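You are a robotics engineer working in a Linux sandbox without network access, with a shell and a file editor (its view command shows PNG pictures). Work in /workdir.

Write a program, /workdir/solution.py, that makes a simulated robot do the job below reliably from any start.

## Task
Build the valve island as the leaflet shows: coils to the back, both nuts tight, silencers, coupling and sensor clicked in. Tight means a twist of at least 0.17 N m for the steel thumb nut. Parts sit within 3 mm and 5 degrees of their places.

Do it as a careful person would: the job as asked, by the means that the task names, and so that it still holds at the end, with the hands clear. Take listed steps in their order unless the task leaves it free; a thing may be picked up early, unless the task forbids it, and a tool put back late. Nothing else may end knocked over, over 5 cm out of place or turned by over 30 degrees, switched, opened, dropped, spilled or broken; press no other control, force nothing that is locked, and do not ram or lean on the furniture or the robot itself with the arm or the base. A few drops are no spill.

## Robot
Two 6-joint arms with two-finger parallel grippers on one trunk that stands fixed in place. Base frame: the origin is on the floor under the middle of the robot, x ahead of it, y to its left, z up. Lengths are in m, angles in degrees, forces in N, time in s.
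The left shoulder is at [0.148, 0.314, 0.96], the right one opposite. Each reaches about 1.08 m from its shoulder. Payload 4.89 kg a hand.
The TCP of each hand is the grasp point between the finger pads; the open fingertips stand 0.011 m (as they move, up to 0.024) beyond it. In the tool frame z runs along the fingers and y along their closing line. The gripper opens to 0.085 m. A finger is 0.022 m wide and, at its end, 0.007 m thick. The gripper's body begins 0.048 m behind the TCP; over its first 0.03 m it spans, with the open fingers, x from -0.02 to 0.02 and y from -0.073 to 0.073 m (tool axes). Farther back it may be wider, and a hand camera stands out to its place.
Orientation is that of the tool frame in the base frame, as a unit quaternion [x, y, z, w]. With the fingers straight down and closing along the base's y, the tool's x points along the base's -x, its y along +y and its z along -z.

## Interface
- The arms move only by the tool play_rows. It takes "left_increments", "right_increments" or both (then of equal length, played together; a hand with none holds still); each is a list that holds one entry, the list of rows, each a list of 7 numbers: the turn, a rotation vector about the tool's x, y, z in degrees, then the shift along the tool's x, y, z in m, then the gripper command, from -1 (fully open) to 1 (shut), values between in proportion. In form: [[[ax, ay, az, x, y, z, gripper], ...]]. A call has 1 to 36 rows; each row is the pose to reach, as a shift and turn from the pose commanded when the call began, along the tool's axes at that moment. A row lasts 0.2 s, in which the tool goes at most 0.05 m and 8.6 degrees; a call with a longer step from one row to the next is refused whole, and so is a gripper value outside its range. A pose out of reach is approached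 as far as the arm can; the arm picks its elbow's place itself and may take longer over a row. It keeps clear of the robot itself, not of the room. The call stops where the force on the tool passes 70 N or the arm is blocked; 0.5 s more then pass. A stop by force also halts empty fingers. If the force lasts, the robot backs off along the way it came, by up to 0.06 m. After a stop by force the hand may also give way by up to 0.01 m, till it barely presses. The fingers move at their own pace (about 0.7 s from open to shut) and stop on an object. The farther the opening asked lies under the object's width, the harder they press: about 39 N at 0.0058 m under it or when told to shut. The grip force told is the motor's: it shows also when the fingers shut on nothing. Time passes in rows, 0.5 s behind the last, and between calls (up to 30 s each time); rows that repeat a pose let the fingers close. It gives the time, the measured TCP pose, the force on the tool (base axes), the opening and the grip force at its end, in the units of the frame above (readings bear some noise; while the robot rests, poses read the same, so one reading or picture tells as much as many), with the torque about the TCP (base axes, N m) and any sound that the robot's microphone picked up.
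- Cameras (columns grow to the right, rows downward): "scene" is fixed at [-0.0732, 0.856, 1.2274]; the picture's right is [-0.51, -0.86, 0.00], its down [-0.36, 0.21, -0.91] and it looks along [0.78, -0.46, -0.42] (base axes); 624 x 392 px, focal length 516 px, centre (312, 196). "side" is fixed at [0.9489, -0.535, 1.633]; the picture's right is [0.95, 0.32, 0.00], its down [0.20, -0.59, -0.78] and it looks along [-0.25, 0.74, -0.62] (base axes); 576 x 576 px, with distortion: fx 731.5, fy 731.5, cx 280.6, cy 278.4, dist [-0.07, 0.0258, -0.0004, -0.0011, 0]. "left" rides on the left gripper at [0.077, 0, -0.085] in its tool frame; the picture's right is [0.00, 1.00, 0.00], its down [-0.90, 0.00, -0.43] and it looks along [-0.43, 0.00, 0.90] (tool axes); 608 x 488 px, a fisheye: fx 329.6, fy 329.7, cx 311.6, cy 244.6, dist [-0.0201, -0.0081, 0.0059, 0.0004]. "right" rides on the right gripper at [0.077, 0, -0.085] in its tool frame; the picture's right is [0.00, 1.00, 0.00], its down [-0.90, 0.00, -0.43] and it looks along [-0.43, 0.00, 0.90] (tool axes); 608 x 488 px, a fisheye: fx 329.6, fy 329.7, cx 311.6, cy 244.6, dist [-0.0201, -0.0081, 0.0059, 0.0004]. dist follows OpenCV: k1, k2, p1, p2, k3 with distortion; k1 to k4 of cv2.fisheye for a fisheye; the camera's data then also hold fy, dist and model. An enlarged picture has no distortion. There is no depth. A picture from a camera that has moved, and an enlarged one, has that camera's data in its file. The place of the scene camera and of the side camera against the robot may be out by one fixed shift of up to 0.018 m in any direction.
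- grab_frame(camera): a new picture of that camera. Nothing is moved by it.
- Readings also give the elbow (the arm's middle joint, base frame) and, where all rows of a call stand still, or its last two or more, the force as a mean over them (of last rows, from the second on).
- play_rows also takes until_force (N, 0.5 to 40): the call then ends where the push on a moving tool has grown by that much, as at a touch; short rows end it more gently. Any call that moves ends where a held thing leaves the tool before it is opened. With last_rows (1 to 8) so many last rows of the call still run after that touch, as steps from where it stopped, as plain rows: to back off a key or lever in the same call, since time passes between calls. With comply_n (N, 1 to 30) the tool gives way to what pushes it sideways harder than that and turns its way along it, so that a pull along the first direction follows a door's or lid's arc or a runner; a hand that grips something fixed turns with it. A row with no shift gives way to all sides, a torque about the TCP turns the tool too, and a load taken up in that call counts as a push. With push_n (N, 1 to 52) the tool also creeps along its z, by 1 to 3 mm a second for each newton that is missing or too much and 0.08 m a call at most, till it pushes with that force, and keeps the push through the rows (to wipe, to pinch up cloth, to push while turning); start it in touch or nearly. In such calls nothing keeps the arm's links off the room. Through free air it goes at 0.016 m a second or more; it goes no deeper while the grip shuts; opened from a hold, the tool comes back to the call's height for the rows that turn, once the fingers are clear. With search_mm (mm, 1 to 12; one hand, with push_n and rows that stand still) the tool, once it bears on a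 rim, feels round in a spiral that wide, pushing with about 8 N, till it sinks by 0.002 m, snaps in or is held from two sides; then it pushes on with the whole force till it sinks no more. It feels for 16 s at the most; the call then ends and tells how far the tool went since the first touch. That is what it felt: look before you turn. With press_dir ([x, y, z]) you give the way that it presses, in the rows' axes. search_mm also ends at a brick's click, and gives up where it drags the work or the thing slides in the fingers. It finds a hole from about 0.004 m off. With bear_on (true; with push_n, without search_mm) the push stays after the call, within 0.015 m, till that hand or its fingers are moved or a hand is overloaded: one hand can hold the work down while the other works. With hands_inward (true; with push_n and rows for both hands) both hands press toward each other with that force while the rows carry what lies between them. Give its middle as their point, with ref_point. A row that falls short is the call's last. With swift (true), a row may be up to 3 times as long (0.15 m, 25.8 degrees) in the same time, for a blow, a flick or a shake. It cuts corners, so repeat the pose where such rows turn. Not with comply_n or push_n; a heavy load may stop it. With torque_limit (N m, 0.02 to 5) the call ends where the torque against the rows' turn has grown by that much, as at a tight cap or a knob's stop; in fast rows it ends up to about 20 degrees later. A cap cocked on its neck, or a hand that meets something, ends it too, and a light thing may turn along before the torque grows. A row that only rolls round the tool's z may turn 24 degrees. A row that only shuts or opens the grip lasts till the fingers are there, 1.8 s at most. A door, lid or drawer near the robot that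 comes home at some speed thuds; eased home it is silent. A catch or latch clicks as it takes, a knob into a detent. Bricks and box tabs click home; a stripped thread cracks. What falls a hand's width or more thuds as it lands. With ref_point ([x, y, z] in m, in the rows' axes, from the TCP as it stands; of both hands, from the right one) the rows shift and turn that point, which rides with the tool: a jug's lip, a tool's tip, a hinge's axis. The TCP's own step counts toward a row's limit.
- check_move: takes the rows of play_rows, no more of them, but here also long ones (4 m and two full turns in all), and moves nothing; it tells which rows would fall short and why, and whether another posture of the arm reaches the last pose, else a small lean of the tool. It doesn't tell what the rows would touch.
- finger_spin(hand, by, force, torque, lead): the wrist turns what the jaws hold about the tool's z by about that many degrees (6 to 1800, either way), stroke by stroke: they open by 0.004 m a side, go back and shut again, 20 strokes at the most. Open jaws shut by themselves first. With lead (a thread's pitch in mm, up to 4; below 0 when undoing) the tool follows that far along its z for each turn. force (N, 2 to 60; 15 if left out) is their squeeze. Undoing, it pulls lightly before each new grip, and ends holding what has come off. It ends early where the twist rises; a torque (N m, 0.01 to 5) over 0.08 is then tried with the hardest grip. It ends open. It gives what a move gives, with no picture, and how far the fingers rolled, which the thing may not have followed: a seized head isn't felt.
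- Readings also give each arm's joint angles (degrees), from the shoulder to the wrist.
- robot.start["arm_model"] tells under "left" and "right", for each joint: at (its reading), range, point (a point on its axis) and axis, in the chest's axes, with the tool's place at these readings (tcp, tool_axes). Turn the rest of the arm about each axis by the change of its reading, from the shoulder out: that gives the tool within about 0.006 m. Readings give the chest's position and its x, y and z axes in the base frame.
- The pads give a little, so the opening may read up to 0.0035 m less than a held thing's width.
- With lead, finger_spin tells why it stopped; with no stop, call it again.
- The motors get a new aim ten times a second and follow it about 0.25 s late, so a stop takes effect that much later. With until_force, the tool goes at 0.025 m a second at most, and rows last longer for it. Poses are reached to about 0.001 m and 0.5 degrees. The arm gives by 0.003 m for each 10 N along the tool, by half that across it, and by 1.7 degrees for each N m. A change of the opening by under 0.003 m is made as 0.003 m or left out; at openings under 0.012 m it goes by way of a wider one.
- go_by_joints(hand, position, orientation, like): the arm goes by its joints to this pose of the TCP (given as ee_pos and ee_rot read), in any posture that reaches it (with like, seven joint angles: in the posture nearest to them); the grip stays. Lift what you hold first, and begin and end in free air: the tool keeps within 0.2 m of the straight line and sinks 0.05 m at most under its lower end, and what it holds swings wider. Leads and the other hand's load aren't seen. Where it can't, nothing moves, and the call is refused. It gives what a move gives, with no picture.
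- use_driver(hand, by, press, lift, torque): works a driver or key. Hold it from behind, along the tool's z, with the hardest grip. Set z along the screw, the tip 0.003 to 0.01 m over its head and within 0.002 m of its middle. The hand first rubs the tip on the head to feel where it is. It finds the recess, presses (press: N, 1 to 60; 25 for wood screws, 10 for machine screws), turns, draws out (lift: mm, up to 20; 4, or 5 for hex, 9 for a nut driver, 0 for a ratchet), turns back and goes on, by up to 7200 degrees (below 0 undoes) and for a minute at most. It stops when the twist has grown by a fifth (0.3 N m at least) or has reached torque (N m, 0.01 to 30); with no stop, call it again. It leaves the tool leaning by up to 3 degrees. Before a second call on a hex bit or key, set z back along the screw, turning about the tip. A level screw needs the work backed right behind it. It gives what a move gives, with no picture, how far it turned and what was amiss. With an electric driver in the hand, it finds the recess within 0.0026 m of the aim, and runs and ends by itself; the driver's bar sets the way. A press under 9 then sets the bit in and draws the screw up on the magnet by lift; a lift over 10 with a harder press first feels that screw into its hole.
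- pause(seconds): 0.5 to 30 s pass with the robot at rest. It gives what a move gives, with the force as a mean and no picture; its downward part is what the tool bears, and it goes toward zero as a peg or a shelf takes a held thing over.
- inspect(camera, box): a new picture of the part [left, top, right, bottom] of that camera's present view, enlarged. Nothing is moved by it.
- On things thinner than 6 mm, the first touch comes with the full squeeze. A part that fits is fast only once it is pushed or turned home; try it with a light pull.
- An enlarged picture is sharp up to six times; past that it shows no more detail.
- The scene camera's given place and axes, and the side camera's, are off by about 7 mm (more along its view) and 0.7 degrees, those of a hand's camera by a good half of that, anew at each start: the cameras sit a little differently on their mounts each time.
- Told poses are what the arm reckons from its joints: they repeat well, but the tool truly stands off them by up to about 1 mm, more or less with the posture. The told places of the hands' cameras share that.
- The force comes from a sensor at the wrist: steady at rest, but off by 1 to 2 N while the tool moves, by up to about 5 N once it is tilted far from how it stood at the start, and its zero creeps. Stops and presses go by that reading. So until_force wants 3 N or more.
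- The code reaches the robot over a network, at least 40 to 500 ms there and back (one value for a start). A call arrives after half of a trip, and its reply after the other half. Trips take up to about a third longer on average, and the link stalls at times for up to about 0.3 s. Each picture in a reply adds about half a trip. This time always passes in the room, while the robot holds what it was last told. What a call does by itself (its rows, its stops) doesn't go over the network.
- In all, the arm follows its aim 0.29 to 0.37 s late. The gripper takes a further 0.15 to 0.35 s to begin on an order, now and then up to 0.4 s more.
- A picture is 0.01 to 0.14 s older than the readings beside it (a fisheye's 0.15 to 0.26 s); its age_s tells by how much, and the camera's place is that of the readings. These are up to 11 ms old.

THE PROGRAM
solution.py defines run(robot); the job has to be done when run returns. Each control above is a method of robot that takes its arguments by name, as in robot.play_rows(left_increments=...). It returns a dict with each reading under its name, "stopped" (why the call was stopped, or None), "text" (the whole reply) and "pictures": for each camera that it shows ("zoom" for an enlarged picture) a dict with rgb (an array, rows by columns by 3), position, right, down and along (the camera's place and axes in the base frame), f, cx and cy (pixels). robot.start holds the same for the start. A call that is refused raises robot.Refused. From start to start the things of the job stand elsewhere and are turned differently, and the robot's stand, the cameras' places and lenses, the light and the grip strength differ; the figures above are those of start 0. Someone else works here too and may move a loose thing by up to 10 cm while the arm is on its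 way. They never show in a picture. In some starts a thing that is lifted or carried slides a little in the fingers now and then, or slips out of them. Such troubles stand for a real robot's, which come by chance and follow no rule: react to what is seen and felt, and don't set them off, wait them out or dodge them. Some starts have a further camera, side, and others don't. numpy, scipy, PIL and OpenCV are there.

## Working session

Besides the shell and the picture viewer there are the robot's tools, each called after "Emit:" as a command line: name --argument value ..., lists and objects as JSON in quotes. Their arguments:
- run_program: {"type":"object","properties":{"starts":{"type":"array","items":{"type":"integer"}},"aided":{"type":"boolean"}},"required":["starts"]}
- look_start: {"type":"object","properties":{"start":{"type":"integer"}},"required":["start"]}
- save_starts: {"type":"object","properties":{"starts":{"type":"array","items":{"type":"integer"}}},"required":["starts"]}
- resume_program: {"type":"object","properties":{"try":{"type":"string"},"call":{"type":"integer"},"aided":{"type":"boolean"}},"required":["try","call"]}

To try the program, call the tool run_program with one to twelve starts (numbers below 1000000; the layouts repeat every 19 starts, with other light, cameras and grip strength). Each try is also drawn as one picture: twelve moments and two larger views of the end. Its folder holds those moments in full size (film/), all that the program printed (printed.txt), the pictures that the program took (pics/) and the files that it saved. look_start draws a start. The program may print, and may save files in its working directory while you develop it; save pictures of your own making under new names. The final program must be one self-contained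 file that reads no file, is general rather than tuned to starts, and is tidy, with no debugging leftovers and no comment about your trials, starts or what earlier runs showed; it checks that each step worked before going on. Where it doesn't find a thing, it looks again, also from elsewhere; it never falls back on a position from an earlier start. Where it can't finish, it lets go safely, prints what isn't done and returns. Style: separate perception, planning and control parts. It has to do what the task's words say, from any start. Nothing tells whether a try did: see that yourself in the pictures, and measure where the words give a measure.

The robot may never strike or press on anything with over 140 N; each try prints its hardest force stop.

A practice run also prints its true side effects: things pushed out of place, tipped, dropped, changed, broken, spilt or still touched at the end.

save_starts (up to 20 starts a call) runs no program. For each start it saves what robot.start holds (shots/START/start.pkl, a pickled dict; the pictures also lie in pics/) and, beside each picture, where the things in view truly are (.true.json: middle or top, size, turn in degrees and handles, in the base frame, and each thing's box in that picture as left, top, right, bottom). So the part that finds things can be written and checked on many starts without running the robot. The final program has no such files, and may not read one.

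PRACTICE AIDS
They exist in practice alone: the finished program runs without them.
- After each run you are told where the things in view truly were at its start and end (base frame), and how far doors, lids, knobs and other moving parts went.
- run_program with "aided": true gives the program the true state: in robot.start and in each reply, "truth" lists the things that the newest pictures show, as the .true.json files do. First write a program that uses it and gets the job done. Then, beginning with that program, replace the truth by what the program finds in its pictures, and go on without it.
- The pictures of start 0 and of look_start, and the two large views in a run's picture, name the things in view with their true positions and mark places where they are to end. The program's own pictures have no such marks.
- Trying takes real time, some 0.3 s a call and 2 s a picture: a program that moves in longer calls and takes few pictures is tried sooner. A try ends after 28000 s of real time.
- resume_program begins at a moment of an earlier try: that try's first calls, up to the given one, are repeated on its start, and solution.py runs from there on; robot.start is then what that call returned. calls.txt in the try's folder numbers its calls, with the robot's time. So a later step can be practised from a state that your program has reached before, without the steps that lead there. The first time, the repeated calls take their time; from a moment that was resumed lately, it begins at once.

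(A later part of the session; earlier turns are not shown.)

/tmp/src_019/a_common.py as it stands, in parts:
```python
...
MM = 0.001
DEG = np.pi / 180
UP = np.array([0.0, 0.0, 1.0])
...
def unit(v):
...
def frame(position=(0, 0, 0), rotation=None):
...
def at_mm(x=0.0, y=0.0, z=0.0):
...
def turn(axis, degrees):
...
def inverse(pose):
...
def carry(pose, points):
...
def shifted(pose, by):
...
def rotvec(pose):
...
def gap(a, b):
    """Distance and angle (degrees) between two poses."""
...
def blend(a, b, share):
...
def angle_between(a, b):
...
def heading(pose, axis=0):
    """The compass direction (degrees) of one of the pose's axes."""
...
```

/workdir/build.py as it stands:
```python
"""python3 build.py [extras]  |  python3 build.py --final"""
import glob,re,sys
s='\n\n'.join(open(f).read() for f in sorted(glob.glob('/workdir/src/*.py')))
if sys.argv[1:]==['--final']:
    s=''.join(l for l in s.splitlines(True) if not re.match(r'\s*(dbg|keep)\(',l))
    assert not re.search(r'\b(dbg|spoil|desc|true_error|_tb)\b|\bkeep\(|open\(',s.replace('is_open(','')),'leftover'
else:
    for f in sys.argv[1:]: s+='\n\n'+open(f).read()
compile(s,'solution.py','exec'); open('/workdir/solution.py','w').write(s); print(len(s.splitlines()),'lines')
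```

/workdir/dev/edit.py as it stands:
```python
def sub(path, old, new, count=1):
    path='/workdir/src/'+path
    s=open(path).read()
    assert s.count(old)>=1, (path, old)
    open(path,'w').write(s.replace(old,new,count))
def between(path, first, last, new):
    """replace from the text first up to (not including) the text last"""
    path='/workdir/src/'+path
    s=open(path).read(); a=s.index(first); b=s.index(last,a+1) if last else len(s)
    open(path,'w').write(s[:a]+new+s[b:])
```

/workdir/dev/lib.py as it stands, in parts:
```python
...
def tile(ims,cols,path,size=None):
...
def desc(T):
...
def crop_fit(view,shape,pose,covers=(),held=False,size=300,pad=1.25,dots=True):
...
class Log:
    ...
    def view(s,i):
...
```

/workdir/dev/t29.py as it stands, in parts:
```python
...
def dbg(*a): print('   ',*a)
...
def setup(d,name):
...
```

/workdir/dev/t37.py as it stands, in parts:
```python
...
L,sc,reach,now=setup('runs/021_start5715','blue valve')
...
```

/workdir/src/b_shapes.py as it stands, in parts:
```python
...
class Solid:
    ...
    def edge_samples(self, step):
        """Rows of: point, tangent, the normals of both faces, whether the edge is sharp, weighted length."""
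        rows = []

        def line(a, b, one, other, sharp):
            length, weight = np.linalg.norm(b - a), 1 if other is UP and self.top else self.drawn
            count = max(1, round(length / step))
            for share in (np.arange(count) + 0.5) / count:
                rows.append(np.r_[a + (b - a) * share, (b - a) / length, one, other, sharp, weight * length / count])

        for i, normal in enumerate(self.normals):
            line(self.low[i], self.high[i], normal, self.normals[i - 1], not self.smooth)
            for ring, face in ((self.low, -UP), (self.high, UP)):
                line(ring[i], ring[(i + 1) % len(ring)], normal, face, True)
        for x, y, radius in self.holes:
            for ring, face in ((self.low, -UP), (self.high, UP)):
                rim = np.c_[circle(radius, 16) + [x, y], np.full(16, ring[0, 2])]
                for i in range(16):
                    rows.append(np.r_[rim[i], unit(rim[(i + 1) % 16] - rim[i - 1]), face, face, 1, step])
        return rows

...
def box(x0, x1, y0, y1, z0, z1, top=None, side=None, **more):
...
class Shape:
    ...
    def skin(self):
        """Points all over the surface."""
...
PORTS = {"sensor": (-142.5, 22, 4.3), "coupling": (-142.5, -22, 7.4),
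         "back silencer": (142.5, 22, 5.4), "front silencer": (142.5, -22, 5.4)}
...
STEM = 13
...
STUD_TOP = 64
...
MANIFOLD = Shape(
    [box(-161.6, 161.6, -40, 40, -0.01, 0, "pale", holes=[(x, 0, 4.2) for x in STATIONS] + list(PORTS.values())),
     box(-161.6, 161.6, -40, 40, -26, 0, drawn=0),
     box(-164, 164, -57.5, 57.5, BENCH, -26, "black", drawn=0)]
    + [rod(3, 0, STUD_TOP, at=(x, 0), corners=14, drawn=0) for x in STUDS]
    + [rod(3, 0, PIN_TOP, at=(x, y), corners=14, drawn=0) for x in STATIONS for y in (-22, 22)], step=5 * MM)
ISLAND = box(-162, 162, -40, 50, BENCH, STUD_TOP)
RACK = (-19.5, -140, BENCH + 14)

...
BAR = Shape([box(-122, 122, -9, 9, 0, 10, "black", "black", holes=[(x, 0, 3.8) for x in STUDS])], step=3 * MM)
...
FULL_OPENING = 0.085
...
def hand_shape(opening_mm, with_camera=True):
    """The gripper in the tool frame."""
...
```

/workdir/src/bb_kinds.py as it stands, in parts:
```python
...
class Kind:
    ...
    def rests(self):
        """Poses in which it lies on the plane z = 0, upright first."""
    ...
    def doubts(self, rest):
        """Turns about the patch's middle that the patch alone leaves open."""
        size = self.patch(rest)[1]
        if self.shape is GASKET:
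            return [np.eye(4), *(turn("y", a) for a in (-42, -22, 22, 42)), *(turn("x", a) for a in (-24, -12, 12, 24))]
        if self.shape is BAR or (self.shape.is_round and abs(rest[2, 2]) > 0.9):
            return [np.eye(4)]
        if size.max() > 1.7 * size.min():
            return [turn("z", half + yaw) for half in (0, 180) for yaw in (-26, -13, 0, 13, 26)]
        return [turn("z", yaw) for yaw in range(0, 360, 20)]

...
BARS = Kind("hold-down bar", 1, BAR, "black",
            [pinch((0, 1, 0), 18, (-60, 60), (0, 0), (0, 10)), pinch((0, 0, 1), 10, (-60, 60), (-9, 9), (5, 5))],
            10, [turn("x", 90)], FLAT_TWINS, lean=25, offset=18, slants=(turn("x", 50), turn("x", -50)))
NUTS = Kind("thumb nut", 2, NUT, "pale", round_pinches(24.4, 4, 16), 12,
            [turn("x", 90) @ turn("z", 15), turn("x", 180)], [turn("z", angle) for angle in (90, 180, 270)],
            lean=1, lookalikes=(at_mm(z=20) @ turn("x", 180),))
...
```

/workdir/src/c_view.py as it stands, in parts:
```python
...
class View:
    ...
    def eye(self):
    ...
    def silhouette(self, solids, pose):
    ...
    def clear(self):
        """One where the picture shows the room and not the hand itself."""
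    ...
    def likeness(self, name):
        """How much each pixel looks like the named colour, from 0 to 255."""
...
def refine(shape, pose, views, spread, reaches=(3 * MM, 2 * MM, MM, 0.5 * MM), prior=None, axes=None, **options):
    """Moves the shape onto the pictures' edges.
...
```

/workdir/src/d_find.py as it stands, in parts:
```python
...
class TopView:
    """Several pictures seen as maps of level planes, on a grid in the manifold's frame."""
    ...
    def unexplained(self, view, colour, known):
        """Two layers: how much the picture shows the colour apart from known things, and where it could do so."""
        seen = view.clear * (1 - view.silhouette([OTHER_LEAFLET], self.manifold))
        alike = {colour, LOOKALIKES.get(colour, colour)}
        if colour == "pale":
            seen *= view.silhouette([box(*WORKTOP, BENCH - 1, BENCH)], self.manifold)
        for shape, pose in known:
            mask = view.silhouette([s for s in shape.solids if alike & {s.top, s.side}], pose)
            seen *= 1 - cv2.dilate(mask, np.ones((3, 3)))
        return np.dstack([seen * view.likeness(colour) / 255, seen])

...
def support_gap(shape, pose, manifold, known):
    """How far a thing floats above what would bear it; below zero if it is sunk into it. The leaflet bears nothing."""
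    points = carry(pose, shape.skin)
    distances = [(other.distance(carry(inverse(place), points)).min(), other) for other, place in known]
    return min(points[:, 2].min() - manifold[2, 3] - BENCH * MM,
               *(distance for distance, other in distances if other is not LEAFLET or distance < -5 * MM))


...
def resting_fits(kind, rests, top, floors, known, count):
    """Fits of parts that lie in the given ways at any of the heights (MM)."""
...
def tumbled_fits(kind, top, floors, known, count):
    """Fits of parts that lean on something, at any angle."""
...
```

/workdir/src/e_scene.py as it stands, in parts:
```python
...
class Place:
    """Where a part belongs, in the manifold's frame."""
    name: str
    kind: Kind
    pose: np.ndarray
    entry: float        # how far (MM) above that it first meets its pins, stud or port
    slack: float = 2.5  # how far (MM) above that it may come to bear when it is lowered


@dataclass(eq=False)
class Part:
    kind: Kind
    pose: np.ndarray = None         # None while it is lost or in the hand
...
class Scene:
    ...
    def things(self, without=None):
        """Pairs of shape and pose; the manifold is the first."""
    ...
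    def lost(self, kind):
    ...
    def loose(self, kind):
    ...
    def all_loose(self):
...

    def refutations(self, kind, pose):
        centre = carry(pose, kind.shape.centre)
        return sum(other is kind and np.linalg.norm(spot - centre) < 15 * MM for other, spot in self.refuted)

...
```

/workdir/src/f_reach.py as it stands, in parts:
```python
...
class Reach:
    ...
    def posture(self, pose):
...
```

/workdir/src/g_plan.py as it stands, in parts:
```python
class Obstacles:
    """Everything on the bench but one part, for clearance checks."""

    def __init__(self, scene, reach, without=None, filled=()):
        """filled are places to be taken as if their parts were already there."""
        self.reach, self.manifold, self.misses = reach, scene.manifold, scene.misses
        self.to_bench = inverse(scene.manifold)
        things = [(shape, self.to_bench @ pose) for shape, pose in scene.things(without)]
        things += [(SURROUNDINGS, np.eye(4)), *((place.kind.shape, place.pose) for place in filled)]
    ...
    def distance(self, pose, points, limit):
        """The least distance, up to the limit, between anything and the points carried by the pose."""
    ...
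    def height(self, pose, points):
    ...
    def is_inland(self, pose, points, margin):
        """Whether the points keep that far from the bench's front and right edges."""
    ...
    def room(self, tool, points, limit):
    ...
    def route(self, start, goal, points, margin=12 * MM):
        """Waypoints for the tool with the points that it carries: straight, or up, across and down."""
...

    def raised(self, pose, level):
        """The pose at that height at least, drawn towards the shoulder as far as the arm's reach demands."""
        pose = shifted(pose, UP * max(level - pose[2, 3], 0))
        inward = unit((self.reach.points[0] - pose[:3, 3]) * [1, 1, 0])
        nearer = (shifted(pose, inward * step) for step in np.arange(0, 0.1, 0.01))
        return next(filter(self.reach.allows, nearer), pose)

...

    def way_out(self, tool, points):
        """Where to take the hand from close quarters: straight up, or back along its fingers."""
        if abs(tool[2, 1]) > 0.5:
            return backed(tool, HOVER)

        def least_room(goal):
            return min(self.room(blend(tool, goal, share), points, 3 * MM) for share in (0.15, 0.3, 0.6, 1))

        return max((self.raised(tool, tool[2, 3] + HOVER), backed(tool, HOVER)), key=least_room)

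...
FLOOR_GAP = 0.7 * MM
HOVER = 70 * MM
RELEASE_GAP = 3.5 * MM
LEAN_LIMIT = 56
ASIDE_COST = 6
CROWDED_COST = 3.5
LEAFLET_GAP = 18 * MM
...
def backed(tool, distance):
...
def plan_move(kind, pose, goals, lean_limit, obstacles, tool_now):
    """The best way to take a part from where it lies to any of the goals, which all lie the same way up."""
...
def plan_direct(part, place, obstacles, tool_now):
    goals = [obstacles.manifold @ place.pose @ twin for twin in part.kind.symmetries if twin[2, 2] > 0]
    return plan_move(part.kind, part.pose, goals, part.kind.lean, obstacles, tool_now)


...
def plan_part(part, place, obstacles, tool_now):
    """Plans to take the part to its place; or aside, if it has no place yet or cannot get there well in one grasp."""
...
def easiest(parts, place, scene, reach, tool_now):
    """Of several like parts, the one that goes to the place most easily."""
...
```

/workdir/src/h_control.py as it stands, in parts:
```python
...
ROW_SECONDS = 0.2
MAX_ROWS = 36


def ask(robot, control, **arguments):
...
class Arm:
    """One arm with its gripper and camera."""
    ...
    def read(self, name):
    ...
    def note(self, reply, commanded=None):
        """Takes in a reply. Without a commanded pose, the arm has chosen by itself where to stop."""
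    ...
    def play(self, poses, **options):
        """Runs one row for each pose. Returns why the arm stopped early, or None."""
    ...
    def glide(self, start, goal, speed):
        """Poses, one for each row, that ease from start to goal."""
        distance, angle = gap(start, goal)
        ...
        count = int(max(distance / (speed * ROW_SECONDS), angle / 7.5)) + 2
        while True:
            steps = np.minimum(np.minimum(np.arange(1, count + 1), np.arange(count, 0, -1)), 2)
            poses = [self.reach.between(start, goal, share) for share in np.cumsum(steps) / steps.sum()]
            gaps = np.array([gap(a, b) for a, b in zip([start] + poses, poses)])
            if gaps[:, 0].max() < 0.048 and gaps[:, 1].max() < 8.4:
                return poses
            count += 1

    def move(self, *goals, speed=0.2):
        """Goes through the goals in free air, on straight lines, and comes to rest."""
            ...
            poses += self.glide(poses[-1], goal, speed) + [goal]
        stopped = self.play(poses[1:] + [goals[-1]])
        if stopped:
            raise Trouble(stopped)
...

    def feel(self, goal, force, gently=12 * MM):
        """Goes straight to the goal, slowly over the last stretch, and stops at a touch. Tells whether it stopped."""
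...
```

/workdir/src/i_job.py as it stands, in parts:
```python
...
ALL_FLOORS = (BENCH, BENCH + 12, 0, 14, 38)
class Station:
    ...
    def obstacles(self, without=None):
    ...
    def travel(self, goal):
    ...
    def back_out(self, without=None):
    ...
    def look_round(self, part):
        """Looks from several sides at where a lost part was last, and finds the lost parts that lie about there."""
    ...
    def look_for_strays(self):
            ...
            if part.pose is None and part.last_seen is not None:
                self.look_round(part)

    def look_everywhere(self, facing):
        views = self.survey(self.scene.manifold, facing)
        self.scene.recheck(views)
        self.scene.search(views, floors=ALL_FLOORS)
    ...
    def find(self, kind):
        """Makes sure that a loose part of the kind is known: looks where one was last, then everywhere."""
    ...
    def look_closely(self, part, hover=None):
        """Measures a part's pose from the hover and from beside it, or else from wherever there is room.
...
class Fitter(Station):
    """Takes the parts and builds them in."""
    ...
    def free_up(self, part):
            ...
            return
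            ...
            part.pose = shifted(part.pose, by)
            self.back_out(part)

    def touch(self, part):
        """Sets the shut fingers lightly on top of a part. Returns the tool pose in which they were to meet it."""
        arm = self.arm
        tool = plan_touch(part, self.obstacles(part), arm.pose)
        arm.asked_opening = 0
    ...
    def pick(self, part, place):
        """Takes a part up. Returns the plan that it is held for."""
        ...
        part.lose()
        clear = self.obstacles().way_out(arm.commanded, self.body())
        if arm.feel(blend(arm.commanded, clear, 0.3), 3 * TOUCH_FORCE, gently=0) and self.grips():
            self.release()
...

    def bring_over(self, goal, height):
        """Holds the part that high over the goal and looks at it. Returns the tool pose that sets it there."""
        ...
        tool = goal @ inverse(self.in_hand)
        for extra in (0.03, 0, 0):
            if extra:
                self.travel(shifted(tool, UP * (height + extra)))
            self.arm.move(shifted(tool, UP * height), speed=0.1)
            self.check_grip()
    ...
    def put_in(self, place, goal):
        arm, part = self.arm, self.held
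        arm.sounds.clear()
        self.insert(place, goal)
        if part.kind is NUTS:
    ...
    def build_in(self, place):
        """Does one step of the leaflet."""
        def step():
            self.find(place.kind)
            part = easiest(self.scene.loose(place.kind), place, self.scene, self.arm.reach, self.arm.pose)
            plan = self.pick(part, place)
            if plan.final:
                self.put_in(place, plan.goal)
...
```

```bash
cd /workdir && rm -rf /tmp/src_021 && cp -r src /tmp/src_021 && cat > /tmp/e1.py <<'EOF'
exec(open('dev/edit.py').read())
sub('g_plan.py','''    def raised(self, pose, level):''','''    def low_way(self, start, via, goal, points, load, margin=12 * MM):
        """Closely spaced poses by way of a point, each as low as the things below allow; none if that way is shut."""
        corners = np.array([start[:2, 3], via[:2], goal[:2, 3]])
        lengths = np.cumsum([0, *np.linalg.norm(np.diff(corners, axis=0), axis=1) + 1e-6])
        angle = np.hypot(gap(start, goal)[1], self.reach.posture(start).roll - self.reach.posture(goal).roll)
        poses = []
        for share in np.linspace(0, 1, 2 + int(max(lengths[-1] / (16 * MM), angle / 7.5))):
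            pose = self.reach.between(start, goal, share)
            pose[:2, 3] = [np.interp(share * lengths[-1], lengths, column) for column in corners.T]
            lowest = CARRY_HEIGHT - self.height(pose, load)
            lifted = (shifted(pose, UP * (lowest + rise * MM)) for rise in range(0, 100, 7))
            poses.append(next((pose for pose in lifted if self.room(pose, points, margin) >= margin), None))
            if poses[-1] is None:
                return []
        levels, index = ndimage.maximum_filter1d([pose[2, 3] for pose in poses], 3), np.arange(len(poses))
        levels[[0, -1]] = np.maximum(levels[[0, -1]], (start[2, 3], goal[2, 3]))
        for i, pose in enumerate(poses):
            pose[2, 3] = np.max(levels - 20 * MM * np.abs(index - i))
        return poses if all(map(self.arm_fits, poses)) else []

    def carrying_way(self, start, goal, points, load):
        """Of the straight way and some that bend near the goal, the one on which the load has least to fall."""
        def risk(way):
            length = sum(np.linalg.norm((a - b)[:2, 3]) for a, b in zip(way, way[1:]))
            return np.mean([(self.height(pose, load) / CARRY_HEIGHT) ** 2 for pose in way]) * (length + 0.1)

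        bends = [turn("z", heading(self.manifold) + angle)[:3, 0] * 0.09 for angle in range(0, 360, 45)]
        vias = [goal[:3, 3] + bend for bend in bends if bend @ unit((start - goal)[:3, 3]) > -0.03]
        vias = [via for via in vias if gap(start, goal)[0] > 0.06 and self.is_inland(np.eye(4), [via], 0.06)]
        ways = (self.low_way(start, via, goal, points, load) for via in (goal[:3, 3], *vias))
        return min(filter(None, ways), key=risk, default=[])

    def raised(self, pose, level):''')
sub('g_plan.py','''    def way_out(self, tool, points):''','''    def way_out(self, tool, points, distance=HOVER):''')
sub('g_plan.py','''            return backed(tool, HOVER)

''','''            return backed(tool, distance)

''')
sub('g_plan.py','''max((self.raised(tool, tool[2, 3] + HOVER), backed(tool, HOVER)), key=least_room)''','''max((self.raised(tool, tool[2, 3] + distance), backed(tool, distance)), key=least_room)''')
sub('g_plan.py','''HOVER = 70 * MM
''','')
sub('g_plan.py','''class Obstacles:''','''HOVER = 70 * MM
CARRY_HEIGHT = 50 * MM      # a carried part passes over any part that stands on the bench


class Obstacles:''')
sub('h_control.py','''        stopped = self.play(poses[1:] + [goals[-1]])
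''','''        self.follow(poses[1:])

    def follow(self, poses):
        """Runs through closely spaced poses in free air, and comes to rest."""
        stopped = self.play(poses + poses[-1:])
''')
sub('i_job.py','''        clear = self.obstacles().way_out(arm.commanded, self.body())
        if arm.feel(blend(arm.commanded, clear, 0.3),''','''        clear = self.obstacles().way_out(arm.commanded, self.body(), CARRY_HEIGHT)
        if arm.feel(blend(arm.commanded, clear, 0.4),''')
sub('i_job.py','''    def bring_over(self, goal, height):''','''    def carry_to(self, tool):
        """Takes the held part to above the tool pose, keeping it low so that it has little way to fall."""
        arm, load = self.arm, carry(self.in_hand, self.held.kind.shape.corners)
        way = self.obstacles().carrying_way(arm.commanded, tool, self.body(), load)
        dbg("carry", [round(self.obstacles().height(pose, load) / MM) for pose in way[::2]])
        if way:
            arm.follow(arm.glide(arm.commanded, way[0], 0.1) + way[1:] + way[-1:])
        else:
            self.travel(shifted(tool, UP * 0.03))

    def bring_over(self, goal, height):''')
sub('i_job.py','''        for extra in (0.03, 0, 0):
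            if extra:
                self.travel(shifted(tool, UP * (height + extra)))
            self.arm.move''','''        self.carry_to(shifted(tool, UP * height))
        for _ in range(3):
            self.arm.move''')
EOF
python3 /tmp/e1.py && cat dev/lib.py | head -50 && cat > dev/t38.py <<'EOF'
exec(open('/workdir/dev/t29.py').read().split('if __name__')[0])
import glob
tot=[];fall=0
for d in sys.argv[1:]:
  for place in steps:
    try: L,sc,reach,now=setup(d,place.name)
    except KeyError: continue
    if not sc.loose(place.kind): continue
    part=easiest(sc.loose(place.kind),place,sc,reach,now); plan=plan_part(part,place,Obstacles(sc,reach,part),now)
    if not plan: continue
    ob=Obstacles(sc,reach,part); ih=inverse(plan.grasp.tool)
    body=np.vstack([hand_shape(round(plan.grasp.width/MM)).skin[::2],carry(ih,part.kind.shape.skin)]); load=carry(ih,part.kind.shape.corners)
    a=ob.way_out(plan.tool,body,CARRY_HEIGHT); b=shifted(plan.goal@plan.grasp.tool,UP*((place.entry+12)*MM if plan.final else .03))
    t=time.time(); way=ob.carrying_way(a,b,body,load); t=time.time()-t
    a0=ob.way_out(plan.tool,body); r=[a0]+ob.route(a0,shifted(b,UP*.03),body); old=[]
    for p,q in zip(r,r[1:]):
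        old+=[ob.height(reach.between(p,q,s),load)/MM for s in np.linspace(0,1,2+int(max(gap(p,q)[0]/.04,gap(p,q)[1]/7.5)))]
    if way:
        h=[ob.height(p,load)/MM for p in way]; g=np.array([gap(p,q) for p,q in zip(way,way[1:])]).max(0)
        mr=min(ob.room(reach.between(p,q,s),body,.02) for p,q in zip(way,way[1:]) for s in (0,.33,.66))
        tot.append((np.mean(old),np.mean(h),t,g[0]*1000,g[1],mr*1000))
        if len(sys.argv)<3 or np.mean(h)>85: print(f'{d[5:]} {place.name:15s} old {np.mean(old):.0f} new {np.mean(h):.0f} n{len(way)} t{t:.1f} room {mr*1000:.0f}',np.round(h[::3]).astype(int))
    else: fall+=1; print(d[5:],place.name,'FALLBACK',f'{t:.1f} old {np.mean(old):.0f}',desc(inverse(L.M)@part.pose))
tot=np.array(tot); print(len(tot),fall,tot.mean(0),tot.max(0),tot.min(0))
EOF
python3 dev/t38.py runs/020_start3810 2>&1 | tail -20; ls -d runs/020*
```

```text
import glob,pickle,sys,time,json
for _f in sorted(glob.glob('/workdir/src/*.py')): exec(compile(open(_f).read(),_f,'exec'))
np.set_printoptions(precision=2,suppress=True,linewidth=200)
def draw(view,items,im=None,k=1):
    im=cv2.resize(view.rgb[...,::-1],None,fx=k,fy=k,interpolation=cv2.INTER_CUBIC) if im is None else im
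    im=im.copy()
    for it in items:
        shape,pose=it[:2]; col=it[2] if len(it)>2 else (255,0,255)
        _,uv,n,_=outline(view,shape,pose)
        for u in uv:
            if np.abs(u).max()<5000: cv2.circle(im,tuple(np.round(((u+.5)*k-.5)*8).astype(int)),7,col,-1,cv2.LINE_AA,3)
    return im
def tile(ims,cols,path,size=None):
    if size: ims=[cv2.resize(i,None,fx=size/max(i.shape[:2]),fy=size/max(i.shape[:2]),interpolation=cv2.INTER_AREA) for i in ims]
    H=max(i.shape[0] for i in ims);W=max(i.shape[1] for i in ims)
    ims=[cv2.copyMakeBorder(i,0,H-i.shape[0],0,W-i.shape[1],0) for i in ims]
    while len(ims)%cols: ims.append(ims[0]*0)
    cv2.imwrite(path,np.vstack([np.hstack(ims[i:i+cols]) for i in range(0,len(ims),cols)]))
def desc(T):
    return f"{T[:3,3]*1000} yaw {np.degrees(np.arctan2(T[1,0],T[0,0])):.2f} tilt {angle_between(T[:3,2],UP):.2f}"
def truth_of(start):
    out=[]
    for f in sorted(glob.glob(f'/workdir/shots/{start%19}/**/*.true.json',recursive=True)):
        t=json.load(open(f)); t=t if isinstance(t,list) else t.get('things',t)
        for x in t:
            if not any(y['name']==x['name'] and np.allclose(y['centre'],x['centre'],atol=2e-3) for y in out): out.append(x)
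    return out
def survey_of(d):
    s=pickle.load(open(d+'/survey.pkl','rb')); cam=Camera(s['mount'])
    return s['M'],cam,[View(p,cam,c,o) for p,c,o in s['views']],truth_of(int(d.split('start')[-1]))
TRUTH_NAME={'gasket':'valve gasket','hold-down bar':'hold down bar','thumb nut':'steel thumb nut','silencer':'exhaust silencer','sensor':'pressure sensor','coupling':'supply coupling'}
def truth_err(kind,pose,T):
    c=carry(pose,kind.shape.centre); ts=[t for t in T if t['name']==TRUTH_NAME.get(kind.name,kind.name)]
    if not ts: return None,np.full(3,np.nan)
    t=min(ts,key=lambda t:np.linalg.norm(c-t['centre'])); return t,(c-t['centre'])*1000
def crop_fit(view,shape,pose,covers=(),held=False,size=300,pad=1.25,dots=True):
    uv=view.project(carry(pose,shape.corners)); c=(uv.max(0)+uv.min(0))/2; h=np.ptp(uv,axis=0).max()/2*pad+4; k=size/2/h
    A=np.array([[k,0,size/2-k*c[0]],[0,k,size/2-k*c[1]]])
    im=cv2.warpAffine(np.ascontiguousarray(view.rgb[...,::-1]),A,(size,size),flags=cv2.INTER_CUBIC)
    if dots:
        m=match_edges(view,shape,pose,0.5*MM,covers,held); sc=view.scale(carry(pose,shape.centre))
        ok=(np.abs(m.misses(pose))<max(1,.45*MM*sc))&(m.weights>0.15)
        for u,o in zip(view.project(carry(pose,m.points)),ok):
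            cv2.circle(im,tuple(np.round((A@np.r_[u,1])*8).astype(int)),8,(255,255,0) if o else (255,0,255),-1,cv2.LINE_AA,3)
    return im
def truth_pose(kind,t):
    R=turn('z',t['yaw']); return shifted(R,np.array(t['centre'])-carry(R,kind.shape.centre))
class Log:
    def __init__(s,d):
        s.d=d; s.L=pickle.load(open(d+'/log.pkl','rb')); s.S=pickle.load(open(d+'/snap.pkl','rb')); s0=list(s.S.values())[0]
020_start3810 gasket 1        old 81 new 59 n10 t0.3 room 16 [52 50 64 64]
020_start3810 gasket 2        old 86 new 59 n11 t0.5 room 16 [63 50 64 64]
020_start3810 gasket 3        old 86 new 59 n10 t0.2 room 16 [63 50 64 64]
020_start3810 gasket 4        old 79 new 55 n32 t0.9 room 16 [50 50 50 50 50 50 50 57 64 64 64]
020_start3810 blue valve      old 75 new 55 n38 t0.7 room 14 [51 51 51 50 50 50 50 50 57 64 65 63 65]
020_start3810 red valve       old 119 new 60 n33 t0.8 room 15 [51 58 58 57 57 50 50 50 77 86 79]
020_start3810 yellow valve    old 119 new 56 n18 t0.4 room 13 [50 50 50 50 64 64]
020_start3810 green valve     old 89 new 54 n34 t0.7 room 13 [50 50 50 57 57 50 50 50 50 57 64 64]
020_start3810 back silencer   old 73 new 50 n11 t0.1 room 16 [50 50 50 50]
020_start3810 front silencer  old 73 new 50 n19 t0.1 room 16 [50 50 50 50 50 50 50]
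020_start3810 sensor          old 73 new 50 n11 t0.2 room 15 [50 50 50 50]
020_start3810 coupling        old 73 new 50 n12 t0.2 room 16 [50 50 50 50]
020_start3810 hold-down bar   old 133 new 91 n27 t0.5 room 13 [ 56 114 106  50  79 106  87  85 112]
020_start3810 left nut        old 133 new 64 n28 t1.1 room 12 [ 50  71  78  50  50  50  50  50  93 113]
020_start3810 right nut       old 65 new 50 n11 t0.1 room 20 [50 50 50 50]
15 0 [90.33 57.51  0.46 17.21  3.36 15.13] [132.91  91.05   1.11  25.55   6.81  20.  ] [64.71 50.    0.07  9.64  0.19 11.88]
runs/020_start3800
runs/020_start3801
runs/020_start3806
runs/020_start3808
runs/020_start3810
runs/020_start3811
runs/020_start3812
runs/020_start3813
```

```bash
cd /workdir && (python3 dev/t38.py runs/019_* > /tmp/a.txt 2>&1 &  python3 dev/t38.py runs/020_* > /tmp/b.txt 2>&1; wait); cut -c1-170 /tmp/a.txt /tmp/b.txt; sed -n 50,80p dev/lib.py
```

```text
019_start3803 hold-down bar   old 105 new 94 n8 t0.7 room 14 [ 58  92 113]
019_start3805 hold-down bar   old 132 new 87 n26 t0.7 room 9 [ 61  99  64  51  86 106  78  86 113]
019_start3807 hold-down bar   old 133 new 89 n27 t1.0 room 12 [ 51 107  98  50  79 106  87  85 112]
019_start3809 blue valve FALLBACK 0.1 old 113 [304.64 193.84 -34.28] yaw 179.54 tilt 0.14
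019_start3809 hold-down bar   old 105 new 94 n8 t0.9 room 14 [ 58  92 113]
019_start3814 right nut       old 105 new 87 n7 t0.4 room 15 [ 50  93 113]
118 1 [92.12 59.05  0.59 18.67  2.63 14.62] [133.77  94.     1.87  25.61   7.09  16.32] [58.71 50.    0.01  5.87  0.07  9.03]
020_start3808 hold-down bar   old 132 new 87 n27 t1.0 room 12 [ 50  78  58  78 106 113  85  85 113]
020_start3810 hold-down bar   old 133 new 91 n27 t1.2 room 13 [ 56 114 106  50  79 106  87  85 112]
020_start3811 hold-down bar   old 104 new 94 n8 t1.1 room 14 [ 58  92 113]
120 0 [90.56 59.19  0.58 18.44  2.71 14.83] [133.73  93.97   2.26  25.61   8.6   20.  ] [64.71 50.    0.08  8.24  0.06 11.5 ]
        s.d=d; s.L=pickle.load(open(d+'/log.pkl','rb')); s.S=pickle.load(open(d+'/snap.pkl','rb')); s0=list(s.S.values())[0]
        s.cam=Camera(s0['mount']); s.cam.gains=s0['gains']; s.told=s0['told']; s.M=s0['M']; s.leaf=s0['L']
        s.files={}
        for f in glob.glob(d+'/pics/*.png'):
            s.files.setdefault(None,[]).append(f)
        s._sum=None
    def readings(s,i):
        while not(isinstance(s.L[i][2],dict) and 'left_ee_pos' in s.L[i][2]): i-=1
        return s.L[i][2]
    def picture(s,i):
        if s._sum is None: s._sum={int(cv2.imread(f).astype(np.int64).sum()):f for f in s.files[None]}
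        p=dict(list(s.L[i][2]['pictures'].values())[0]); p['rgb']=cv2.imread(s._sum[p['rgb']])[...,::-1].copy(); return p
    def view(s,i):
        p=s.picture(i); r=s.readings(i); ax=told_camera_pose(p)@inverse(s.told)
        return View(p,s.cam,frame(r['left_ee_pos'],ax[:3,:3]),r['left_opening'])
    def scene(s,name):
        q=s.S[name]; sc=Scene(q['M'],q['L']); pl={p.name:p for p in leaflet_steps()}
        for p,(pose,n) in zip(sc.parts,q['parts']): p.pose,p.place=pose,pl.get(n)
        return sc
    def calls(s,name,what='inspect'):
        names=list(s.S); k=names.index(name); end=s.S[names[k+1]]['call'] if k+1<len(names) else len(s.L)-1
        return [i for i in range(s.S[name]['call']+1,end+1) if s.L[i][0]==what]
```

```bash
cd /workdir && cat > /tmp/e2.py <<'EOF'
exec(open('dev/edit.py').read())
sub('h_control.py','''        while True:
            steps = np.minimum(np.minimum(np.arange(1, count + 1), np.arange(count, 0, -1)), 2)
            poses = [self.reach.between(start, goal, share) for share in np.cumsum(steps) / steps.sum()]
            gaps = np.array([gap(a, b) for a, b in zip([start] + poses, poses)])
            if gaps[:, 0].max() < 0.048 and gaps[:, 1].max() < 8.4:
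                return poses
            count += 1
''','''        steps = np.minimum(np.minimum(np.arange(1, count + 1), np.arange(count, 0, -1)), 2)
        return [self.reach.between(start, goal, share) for share in np.cumsum(steps) / steps.sum()]
''')
sub('h_control.py','''        stopped = self.play(poses + poses[-1:])
''','''        rows = []
        for a, b in zip([self.commanded, *poses], [*poses, poses[-1]]):
            count = 1 + int(np.max(np.divide(gap(a, b), ROW_LIMITS)))
            rows += [blend(a, b, (i + 1) / count) for i in range(count)]
        stopped = self.play(rows)
''')
sub('h_control.py','''MAX_ROWS = 36
''','''ROW_LIMITS = (0.048, 8.4)
MAX_ROWS = 36
''')
sub('d_find.py','''            seen *= 1 - cv2.dilate(mask, np.ones((3, 3)))
''','''            if shape is MANIFOLD and colour == "black":
                mask *= 1 - view.silhouette(shape.solids[:1], pose)
            seen *= 1 - cv2.dilate(mask, np.ones((3, 3)))
''')
sub('d_find.py','''    points = carry(pose, shape.skin)
    distances = [''','''    x, y, z = (inverse(manifold) @ pose)[:3, 3] / MM
    if -STEM < z < -1 and pose[2, 2] > 0.95 and any(np.hypot(x - px, y - py) < 2.5 for px, py, _ in PORTS.values()):
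        return 0.0
    points = carry(pose, shape.skin)
    distances = [''')
sub('d_find.py','''    """How far a thing floats above what would bear it; below zero if it is sunk into it. The leaflet bears nothing."""
''','''    """How far a thing floats above what would bear it; below zero if it is sunk into it.

    A port bears what stands in it. The leaflet bears nothing.
    """
''')
sub('e_scene.py','''    def refutations(self''','''    def fallen_on_manifold(self):
        """The loose parts that lie on the manifold or lean over it."""
        return [part for part in self.all_loose()
                if ABOVE_MANIFOLD.distance(carry(inverse(self.manifold) @ part.pose, part.kind.shape.skin)).min() < 0]

    def seat_below(self, part, place):
        """If a loose part has dropped into the place by itself: its pose once it is pushed home."""
        for seat in place.seats(self.manifold) if part.kind is place.kind else ():
            off = inverse(seat) @ part.pose
            askew = angle_between(off[:3, 2], UP) if part.kind.shape.is_round else gap(seat, part.pose)[1]
            if np.hypot(*off[:2, 3]) < 2 * MM and off[2, 3] < place.slack * MM and askew < 5:
                return seat
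        return None

    def refutations(self''')
sub('e_scene.py','''when it is lowered
''','''when it is lowered

    def seats(self, manifold):
        """The poses in which the part is rightly in this place."""
        return [manifold @ self.pose @ twin for twin in self.kind.symmetries if twin[2, 2] > 0]
''')
sub('g_plan.py','''    goals = [obstacles.manifold @ place.pose @ twin for twin in part.kind.symmetries if twin[2, 2] > 0]
    return plan_move(part.kind, part.pose, goals, part.kind.lean, obstacles, tool_now)''','''    return plan_move(part.kind, part.pose, place.seats(obstacles.manifold), part.kind.lean, obstacles, tool_now)''')
sub('b_shapes.py','''RACK = (''','''ABOVE_MANIFOLD = box(-160, 160, -38, 38, 0, 2 * STUD_TOP)
RACK = (''')
sub('i_job.py','''                self.look_round(part)
''','''                self.look_round(part)
                for facing in (0, 50):
                    if self.scene.lost(part.kind):
                        self.look_everywhere(facing)
''')
sub('i_job.py','''        arm.sounds.clear()
        self.insert''','''        self.insert''')
sub('i_job.py','''        self.back_out(part)
        if part.kind.detailed:
''','''        self.back_out(part)
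        self.make_fast(part, place)

    def make_fast(self, part, place):
        if part.kind.detailed:
''')
sub('i_job.py','''        """Does one step of the leaflet."""
        def step():
            self.find(place.kind)
            part = easiest(self.scene.loose(place.kind), place, self.scene, self.arm.reach, self.arm.pose)
            plan = self.pick(part, place)
''','''        """Does one step of the leaflet. What has fallen on the manifold is seen to first."""
        arm, scene = self.arm, self.scene

        def step():
            arm.sounds.clear()
            self.find(place.kind)
            fallen = scene.fallen_on_manifold()
            part = fallen[0] if fallen else easiest(scene.loose(place.kind), place, scene, arm.reach, arm.pose)
            if fallen and not self.look_closely(part):
                return False
            seat = scene.seat_below(part, place)
            dbg("fallen", part.kind.name, desc(inverse(scene.manifold) @ part.pose), seat is not None) if fallen else None
            if seat is not None:
                part.pose = seat
                self.make_fast(part, place)
                return True
            plan = self.pick(part, place if part.kind is place.kind else None)
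''')
EOF
python3 /tmp/e2.py && python3 dev/names.py; grep -h "^down" runs/020_start3800/dbg.txt | tail -8; python3 - <<'EOF'
exec(open('/workdir/dev/t37.py').read().split("if __name__=='__main__':\n    tile")[0])
top=TopView(V,sc.manifold,(-200,120,-140,180)); known=sc.things()
for gen in (resting_fits(BARS,BARS.rests,top,ALL_FLOORS,known,4),tumbled_fits(BARS,top,ALL_FLOORS,known,1)):
    for f in gen: print(f'{f.rating:.2f} s{f.support:.2f} c{f.colour:.2f}',desc(inverse(L.M)@f.pose),support_gap(BAR,f.pose,L.M,known)*1000)
    print()
tile([np.dstack([v.likeness('black')]*3) for v in V]+[np.ascontiguousarray(v.rgb[...,::-1]) for v in V],4,'/tmp/v.png',450)
EOF
```

```text
unused: ['_sys', 'spoil', 'valve']
unused methods: []
down [-0.02  0.28  0.15] [-0.8, 0.0, 4.2]
down [ 0.51 -0.32  1.07] [0.3, 0.2, 1.0]
down [ 0.35 -0.12  1.06] [-0.1, -0.7, 0.8]
down [0.18 0.23 1.85] [0.3, 0.1, 1.1]
down [ 0.29 -0.52  8.28] [0.4, -0.7, 1.8]
down [ 0.11  0.02 -0.19] [0.3, -0.6, 4.7]
down [-0.25 -0.28  6.53] [0.7, -0.4, 0.1]
down [ 0.29 -0.11  5.78] [1.0, 0.3, 0.6]
[199, 201, 203, 205]
0.45 s0.45 c0.79 [-38.62  -3.78   7.98] yaw 158.34 tilt 5.57 -1.1091123242365535
0.32 s0.33 c0.73 [-66.17   7.67   5.03] yaw 158.41 tilt 0.13 -0.9157700784917875
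0.17 s0.31 c0.98 [-41.57   7.46 -28.52] yaw 159.41 tilt 0.01 -7.494509391209194
0.28 s0.35 c0.84 [-20.44 -16.14 -10.53] yaw 157.24 tilt 0.01 -10.540053282997007
0.25 s0.26 c0.73 [-77.09  14.47  -4.63] yaw 157.26 tilt 5.90 -9.98404722986901
0.16 s0.32 c0.33 [ 17.6  165.18   3.06] yaw 169.55 tilt 10.39 -19.393283814010967
0.38 s0.39 c0.74 [-28.56 -13.83  18.46] yaw 158.34 tilt 101.30 0.5255867437479189
0.30 s0.30 c0.74 [-42.75  -0.83   3.71] yaw 159.17 tilt 90.01 -5.347830529864317
0.16 s0.43 c0.99 [-22.12 -13.31 -30.02] yaw 157.75 tilt 88.08 -10.07176120203493
0.17 s0.24 c0.52 [-74.35  15.08 -11.  ] yaw 162.96 tilt 90.02 -11.016068542046398
0.10 s0.31 c0.18 [ 60.67 136.74   4.26] yaw 165.62 tilt 89.98 -7.223272318916854
0.04 s0.24 c0.07 [-22.68 138.99  -6.9 ] yaw 171.17 tilt 89.99 14.061578896693906

0.36 s0.43 c0.63 [ 45.68 -38.94  15.05] yaw 158.24 tilt 21.77 -0.6394552402659609
0.20 s0.21 c0.71 [ 40.22 -26.92   7.67] yaw 160.64 tilt 124.62 -4.753564882081007
```

View /tmp/v.png

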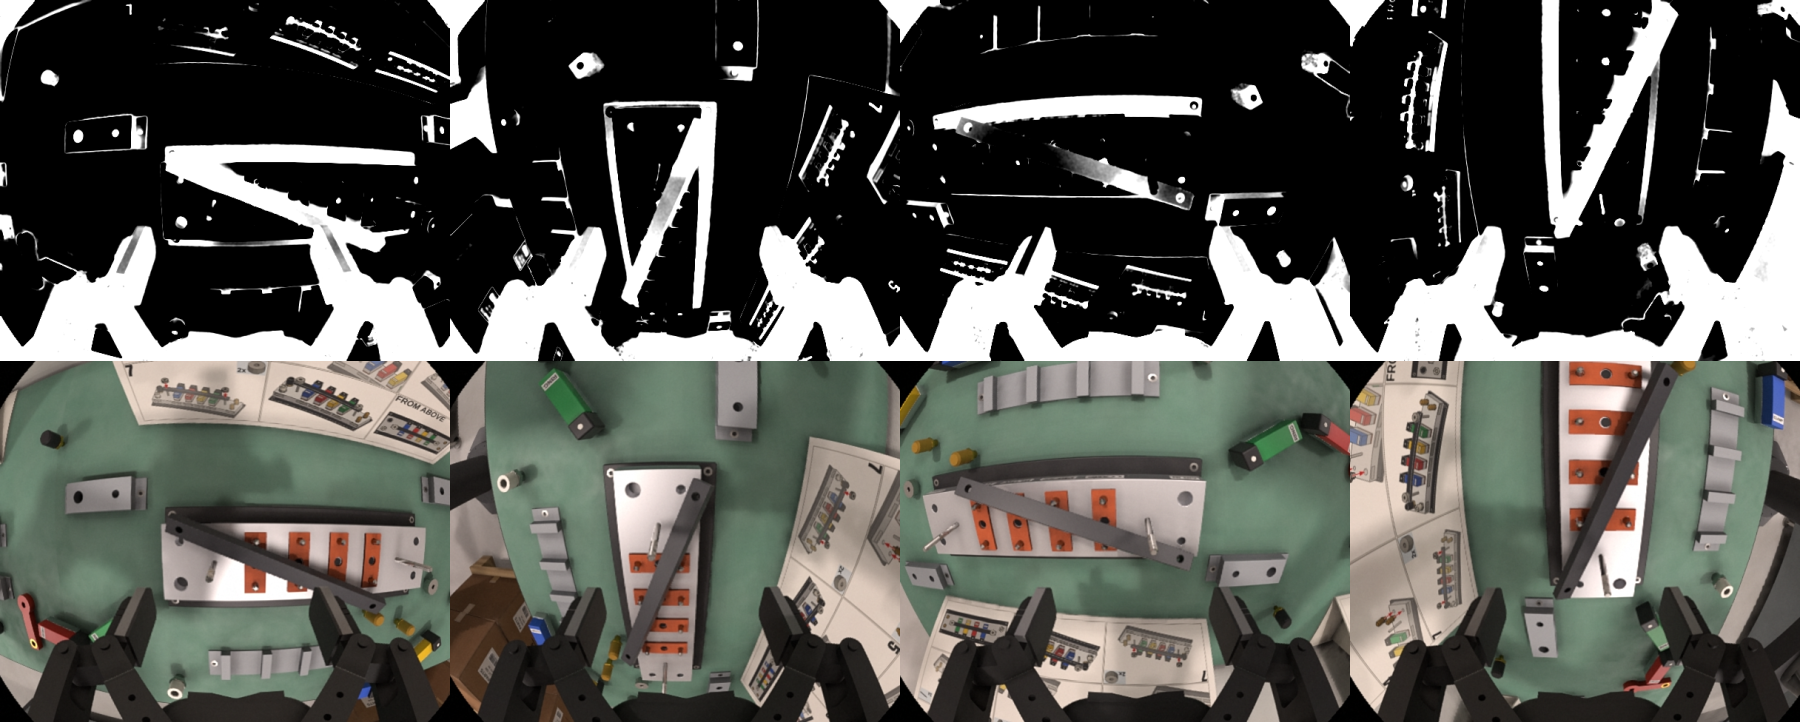

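```bash
cd /workdir && cat > /tmp/e3.py <<'EOF'
exec(open('dev/edit.py').read())
sub('bb_kinds.py','''        if self.shape is BAR or (self.shape.is_round and abs(rest[2, 2]) > 0.9):
''','''        if self.shape is BAR:
            return [turn("y", tilt) for tilt in (0, -4, 4, -8, 8)]
        if self.shape.is_round and abs(rest[2, 2]) > 0.9:
''')
EOF
python3 /tmp/e3.py; python3 - <<'EOF'
exec(open('/workdir/dev/t37.py').read().split("if __name__=='__main__':\n    tile")[0])
top=TopView(V,sc.manifold,(-200,120,-140,180)); known=sc.things()
F=list(resting_fits(BARS,BARS.rests[:1],top,ALL_FLOORS,known,4))
for f in F: print(f'{f.rating:.2f} s{f.support:.2f} c{f.colour:.2f}',desc(inverse(L.M)@f.pose),support_gap(BAR,f.pose,L.M,known)*1000)
f=max(F,key=lambda f:f.rating)
tile([crop_fit(v,BAR,f.pose,known,size=450,pad=1.05) for v in V],4,'/tmp/v.png')
EOF
```

```text
[199, 201, 203, 205]
0.52 s0.52 c0.80 [-37.18  -3.79   5.67] yaw 158.39 tilt 7.82 -3.777991826802385
0.37 s0.37 c0.75 [-60.47   5.29   5.85] yaw 158.59 tilt 4.08 -1.3098597030095638
0.38 s0.38 c0.86 [-41.51   0.29 -15.  ] yaw 159.56 tilt 11.68 -12.992657374580219
0.29 s0.34 c0.84 [-20.59 -18.   -15.13] yaw 157.87 tilt 4.59 -12.998099483018777
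0.25 s0.26 c0.73 [-77.09  14.47  -4.63] yaw 157.26 tilt 5.90 -9.98404722986901
0.17 s0.38 c0.29 [ 17.53 164.54   4.89] yaw 169.04 tilt 5.57 -21.86170344173112
```

View /tmp/v.png

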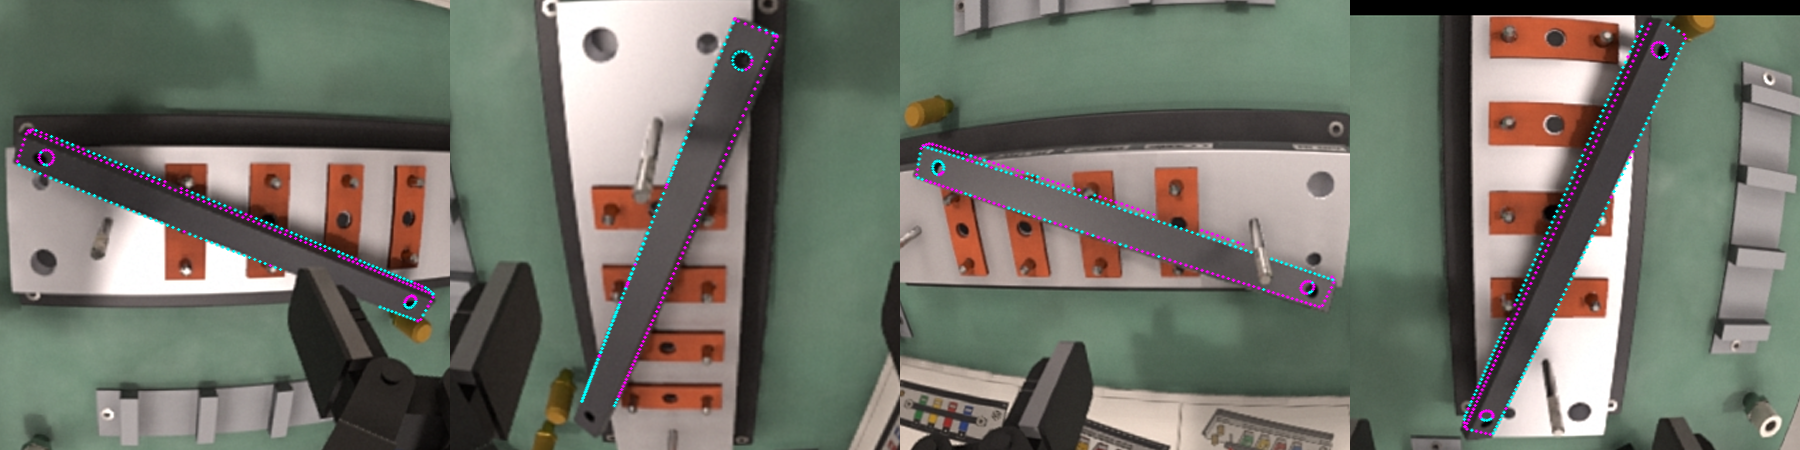

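```bash
cd /workdir && cat > /tmp/e3.py <<'EOF'
exec(open('dev/edit.py').read())
sub('bb_kinds.py','''[turn("y", tilt) for tilt in (0, -4, 4, -8, 8)]''','''[turn("y", tilt) @ turn("x", roll) for tilt in (0, -5, 5) for roll in (0, -20, 20)]''')
EOF
python3 /tmp/e3.py; python3 - <<'EOF'
exec(open('/workdir/dev/t37.py').read().split("if __name__=='__main__':\n    tile")[0])
top=TopView(V,sc.manifold,(-200,120,-140,180)); known=sc.things()
t=time.time(); F=list(resting_fits(BARS,BARS.rests[:1],top,ALL_FLOORS,known,4)); print(time.time()-t)
for f in F: print(f'{f.rating:.2f} s{f.support:.2f} c{f.colour:.2f}',desc(inverse(L.M)@f.pose),support_gap(BAR,f.pose,L.M,known)*1000)
f=max(F,key=lambda f:f.rating); c=carry(f.pose,BAR.centre)
for roll in range(-40,41,10):
  p=f.pose@frame(BAR.centre)@turn('x',roll)@frame(-BAR.centre)
  g=refine(BAR,p,V,(6,6,6,10,10,10),covers=known); print(roll,f'{g.rating:.2f} s{g.support:.2f}',desc(inverse(L.M)@g.pose),(inverse(L.M)@g.pose)[2,:2])
EOF
```

```text
[199, 201, 203, 205]
11.670398473739624
0.85 s0.85 c0.81 [-37.58  -0.88   9.9 ] yaw 158.37 tilt 31.17 -2.2966881651061977
0.67 s0.67 c0.76 [-57.85   7.15   8.37] yaw 158.37 tilt 31.26 -0.8958554109539385
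0.42 s0.42 c0.79 [-37.55   1.32  -2.55] yaw 159.56 tilt 31.33 -9.668845451054175
0.30 s0.35 c0.80 [-18.75 -17.68 -21.56] yaw 158.29 tilt 21.11 -12.985929566949883
0.22 s0.25 c0.66 [-75.88  14.25 -10.45] yaw 155.06 tilt 21.20 -12.826853592186382
0.17 s0.37 c0.31 [ 11.05 165.65   6.62] yaw 167.86 tilt 20.92 -19.012282962053277
-40 0.41 s0.42 [-38.96   0.8   15.37] yaw 158.40 tilt 78.70 [-0.06 -0.98]
-30 0.85 s0.85 [-37.55  -0.86   9.9 ] yaw 158.37 tilt 31.41 [-0.06 -0.52]
-20 0.85 s0.85 [-37.56  -0.86   9.9 ] yaw 158.37 tilt 31.35 [-0.06 -0.52]
-10 0.85 s0.85 [-37.56  -0.87   9.9 ] yaw 158.37 tilt 31.30 [-0.06 -0.52]
0 0.85 s0.85 [-37.57  -0.88   9.9 ] yaw 158.37 tilt 31.24 [-0.06 -0.51]
10 0.85 s0.85 [-37.57  -0.88   9.9 ] yaw 158.37 tilt 31.17 [-0.06 -0.51]
20 0.84 s0.84 [-37.58  -0.89   9.9 ] yaw 158.37 tilt 31.11 [-0.06 -0.51]
30 0.46 s0.46 [-38.49  -3.94   7.69] yaw 158.42 tilt 8.44 [-0.05  0.14]
40 0.53 s0.53 [-39.37  -4.87   9.97] yaw 158.25 tilt 16.97 [-0.06  0.29]
```

```bash
cd /workdir && cat > dev/drop3.py <<'EOF'
DROP_P={'gasket':0.12,'thumb nut':0.6,'coupling':0.6,'sensor':0.4,'silencer':0.3,'hold-down bar':0.3}
_seen_parts=set(); _real_pick=Fitter.pick; _rng=[]; _armed=[]
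def _pick(job,part,place):
    plan=_real_pick(job,part,place)
    if not _rng: _rng.append(np.random.default_rng(int(job.scene.manifold[0,3]*1e7)))
    first=id(part) not in _seen_parts; _seen_parts.add(id(part)); _armed.clear()
    if first and _rng[0].random()<DROP_P.get(part.kind.name,0.2): _armed.append(job)
    return plan
Fitter.pick=_pick
_real_play=Arm.play
def _play(arm,poses,**options):
    if not (_armed and _armed[0].held and not options and len(poses)>6): return _real_play(arm,poses,**options)
    job=_armed.pop(); k=int(len(poses)*_rng[0].random()**0.6)
    poses=(poses+poses[-1:]*5)[:k+5]
    if len(poses)>36:
        n=len(poses)-20; _real_play(arm,poses[:n]); poses=poses[n:]; k-=n
    grip=float(np.clip(1-2*(job.width+0.016)/FULL_OPENING,-1,1))
    steps=[inverse(arm.commanded)@p for p in poses]
    rows=[[*map(float,rotvec(s)/DEG),*map(float,s[:3,3]),1.0 if i<k else grip] for i,s in enumerate(steps)]
    arm.note(ask(arm.robot,'play_rows',left_increments=[rows]),poses[-1])
    dbg('DROPPED',job.held.kind.name,desc(inverse(job.scene.manifold)@poses[k+2]@job.in_hand))
    _real_play(arm,[arm.commanded]*4)
    return 'hook'
Arm.play=_play
EOF
python3 dev/names.py; python3 build.py dev/log.py dev/drop3.py; python3 - <<'EOF'
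exec(open('/workdir/dev/t29.py').read().split('if __name__')[0])
L,sc,reach,now=setup('runs/020_start3810','left nut')
print(sc.fallen_on_manifold(), [sc.seat_below(p,steps[-1]) for p in sc.loose(NUTS)])
p=sc.loose(NUTS)[0]; p.pose=L.M@at_mm(108,0.5,54); print(len(sc.fallen_on_manifold()),sc.seat_below(p,steps[-1]) is not None,sc.seat_below(p,steps[-2]))
class R:
    Refused=KeyError
    start=dict(list(L.S.values())[0]['start'],pictures={'left':L.S['left nut']['lens']})
    def play_rows(s,left_increments,**k):
        r=np.array(left_increments[0]); print(len(r),np.abs(np.diff(r,axis=0)).max(0) if len(r)>1 else ''); return dict(s.start,stopped=None)
a=Arm(R(),'left'); a.move(now,shifted(now@turn('z',100),[0,.1,0]))
EOF
```

```text
unused: ['_sys', 'spoil', 'valve']
unused methods: []
2599 lines
[] [None, None]
1 True None
28 [0.01 0.01 6.69 0.03 0.01 0.02 0.  ]
```

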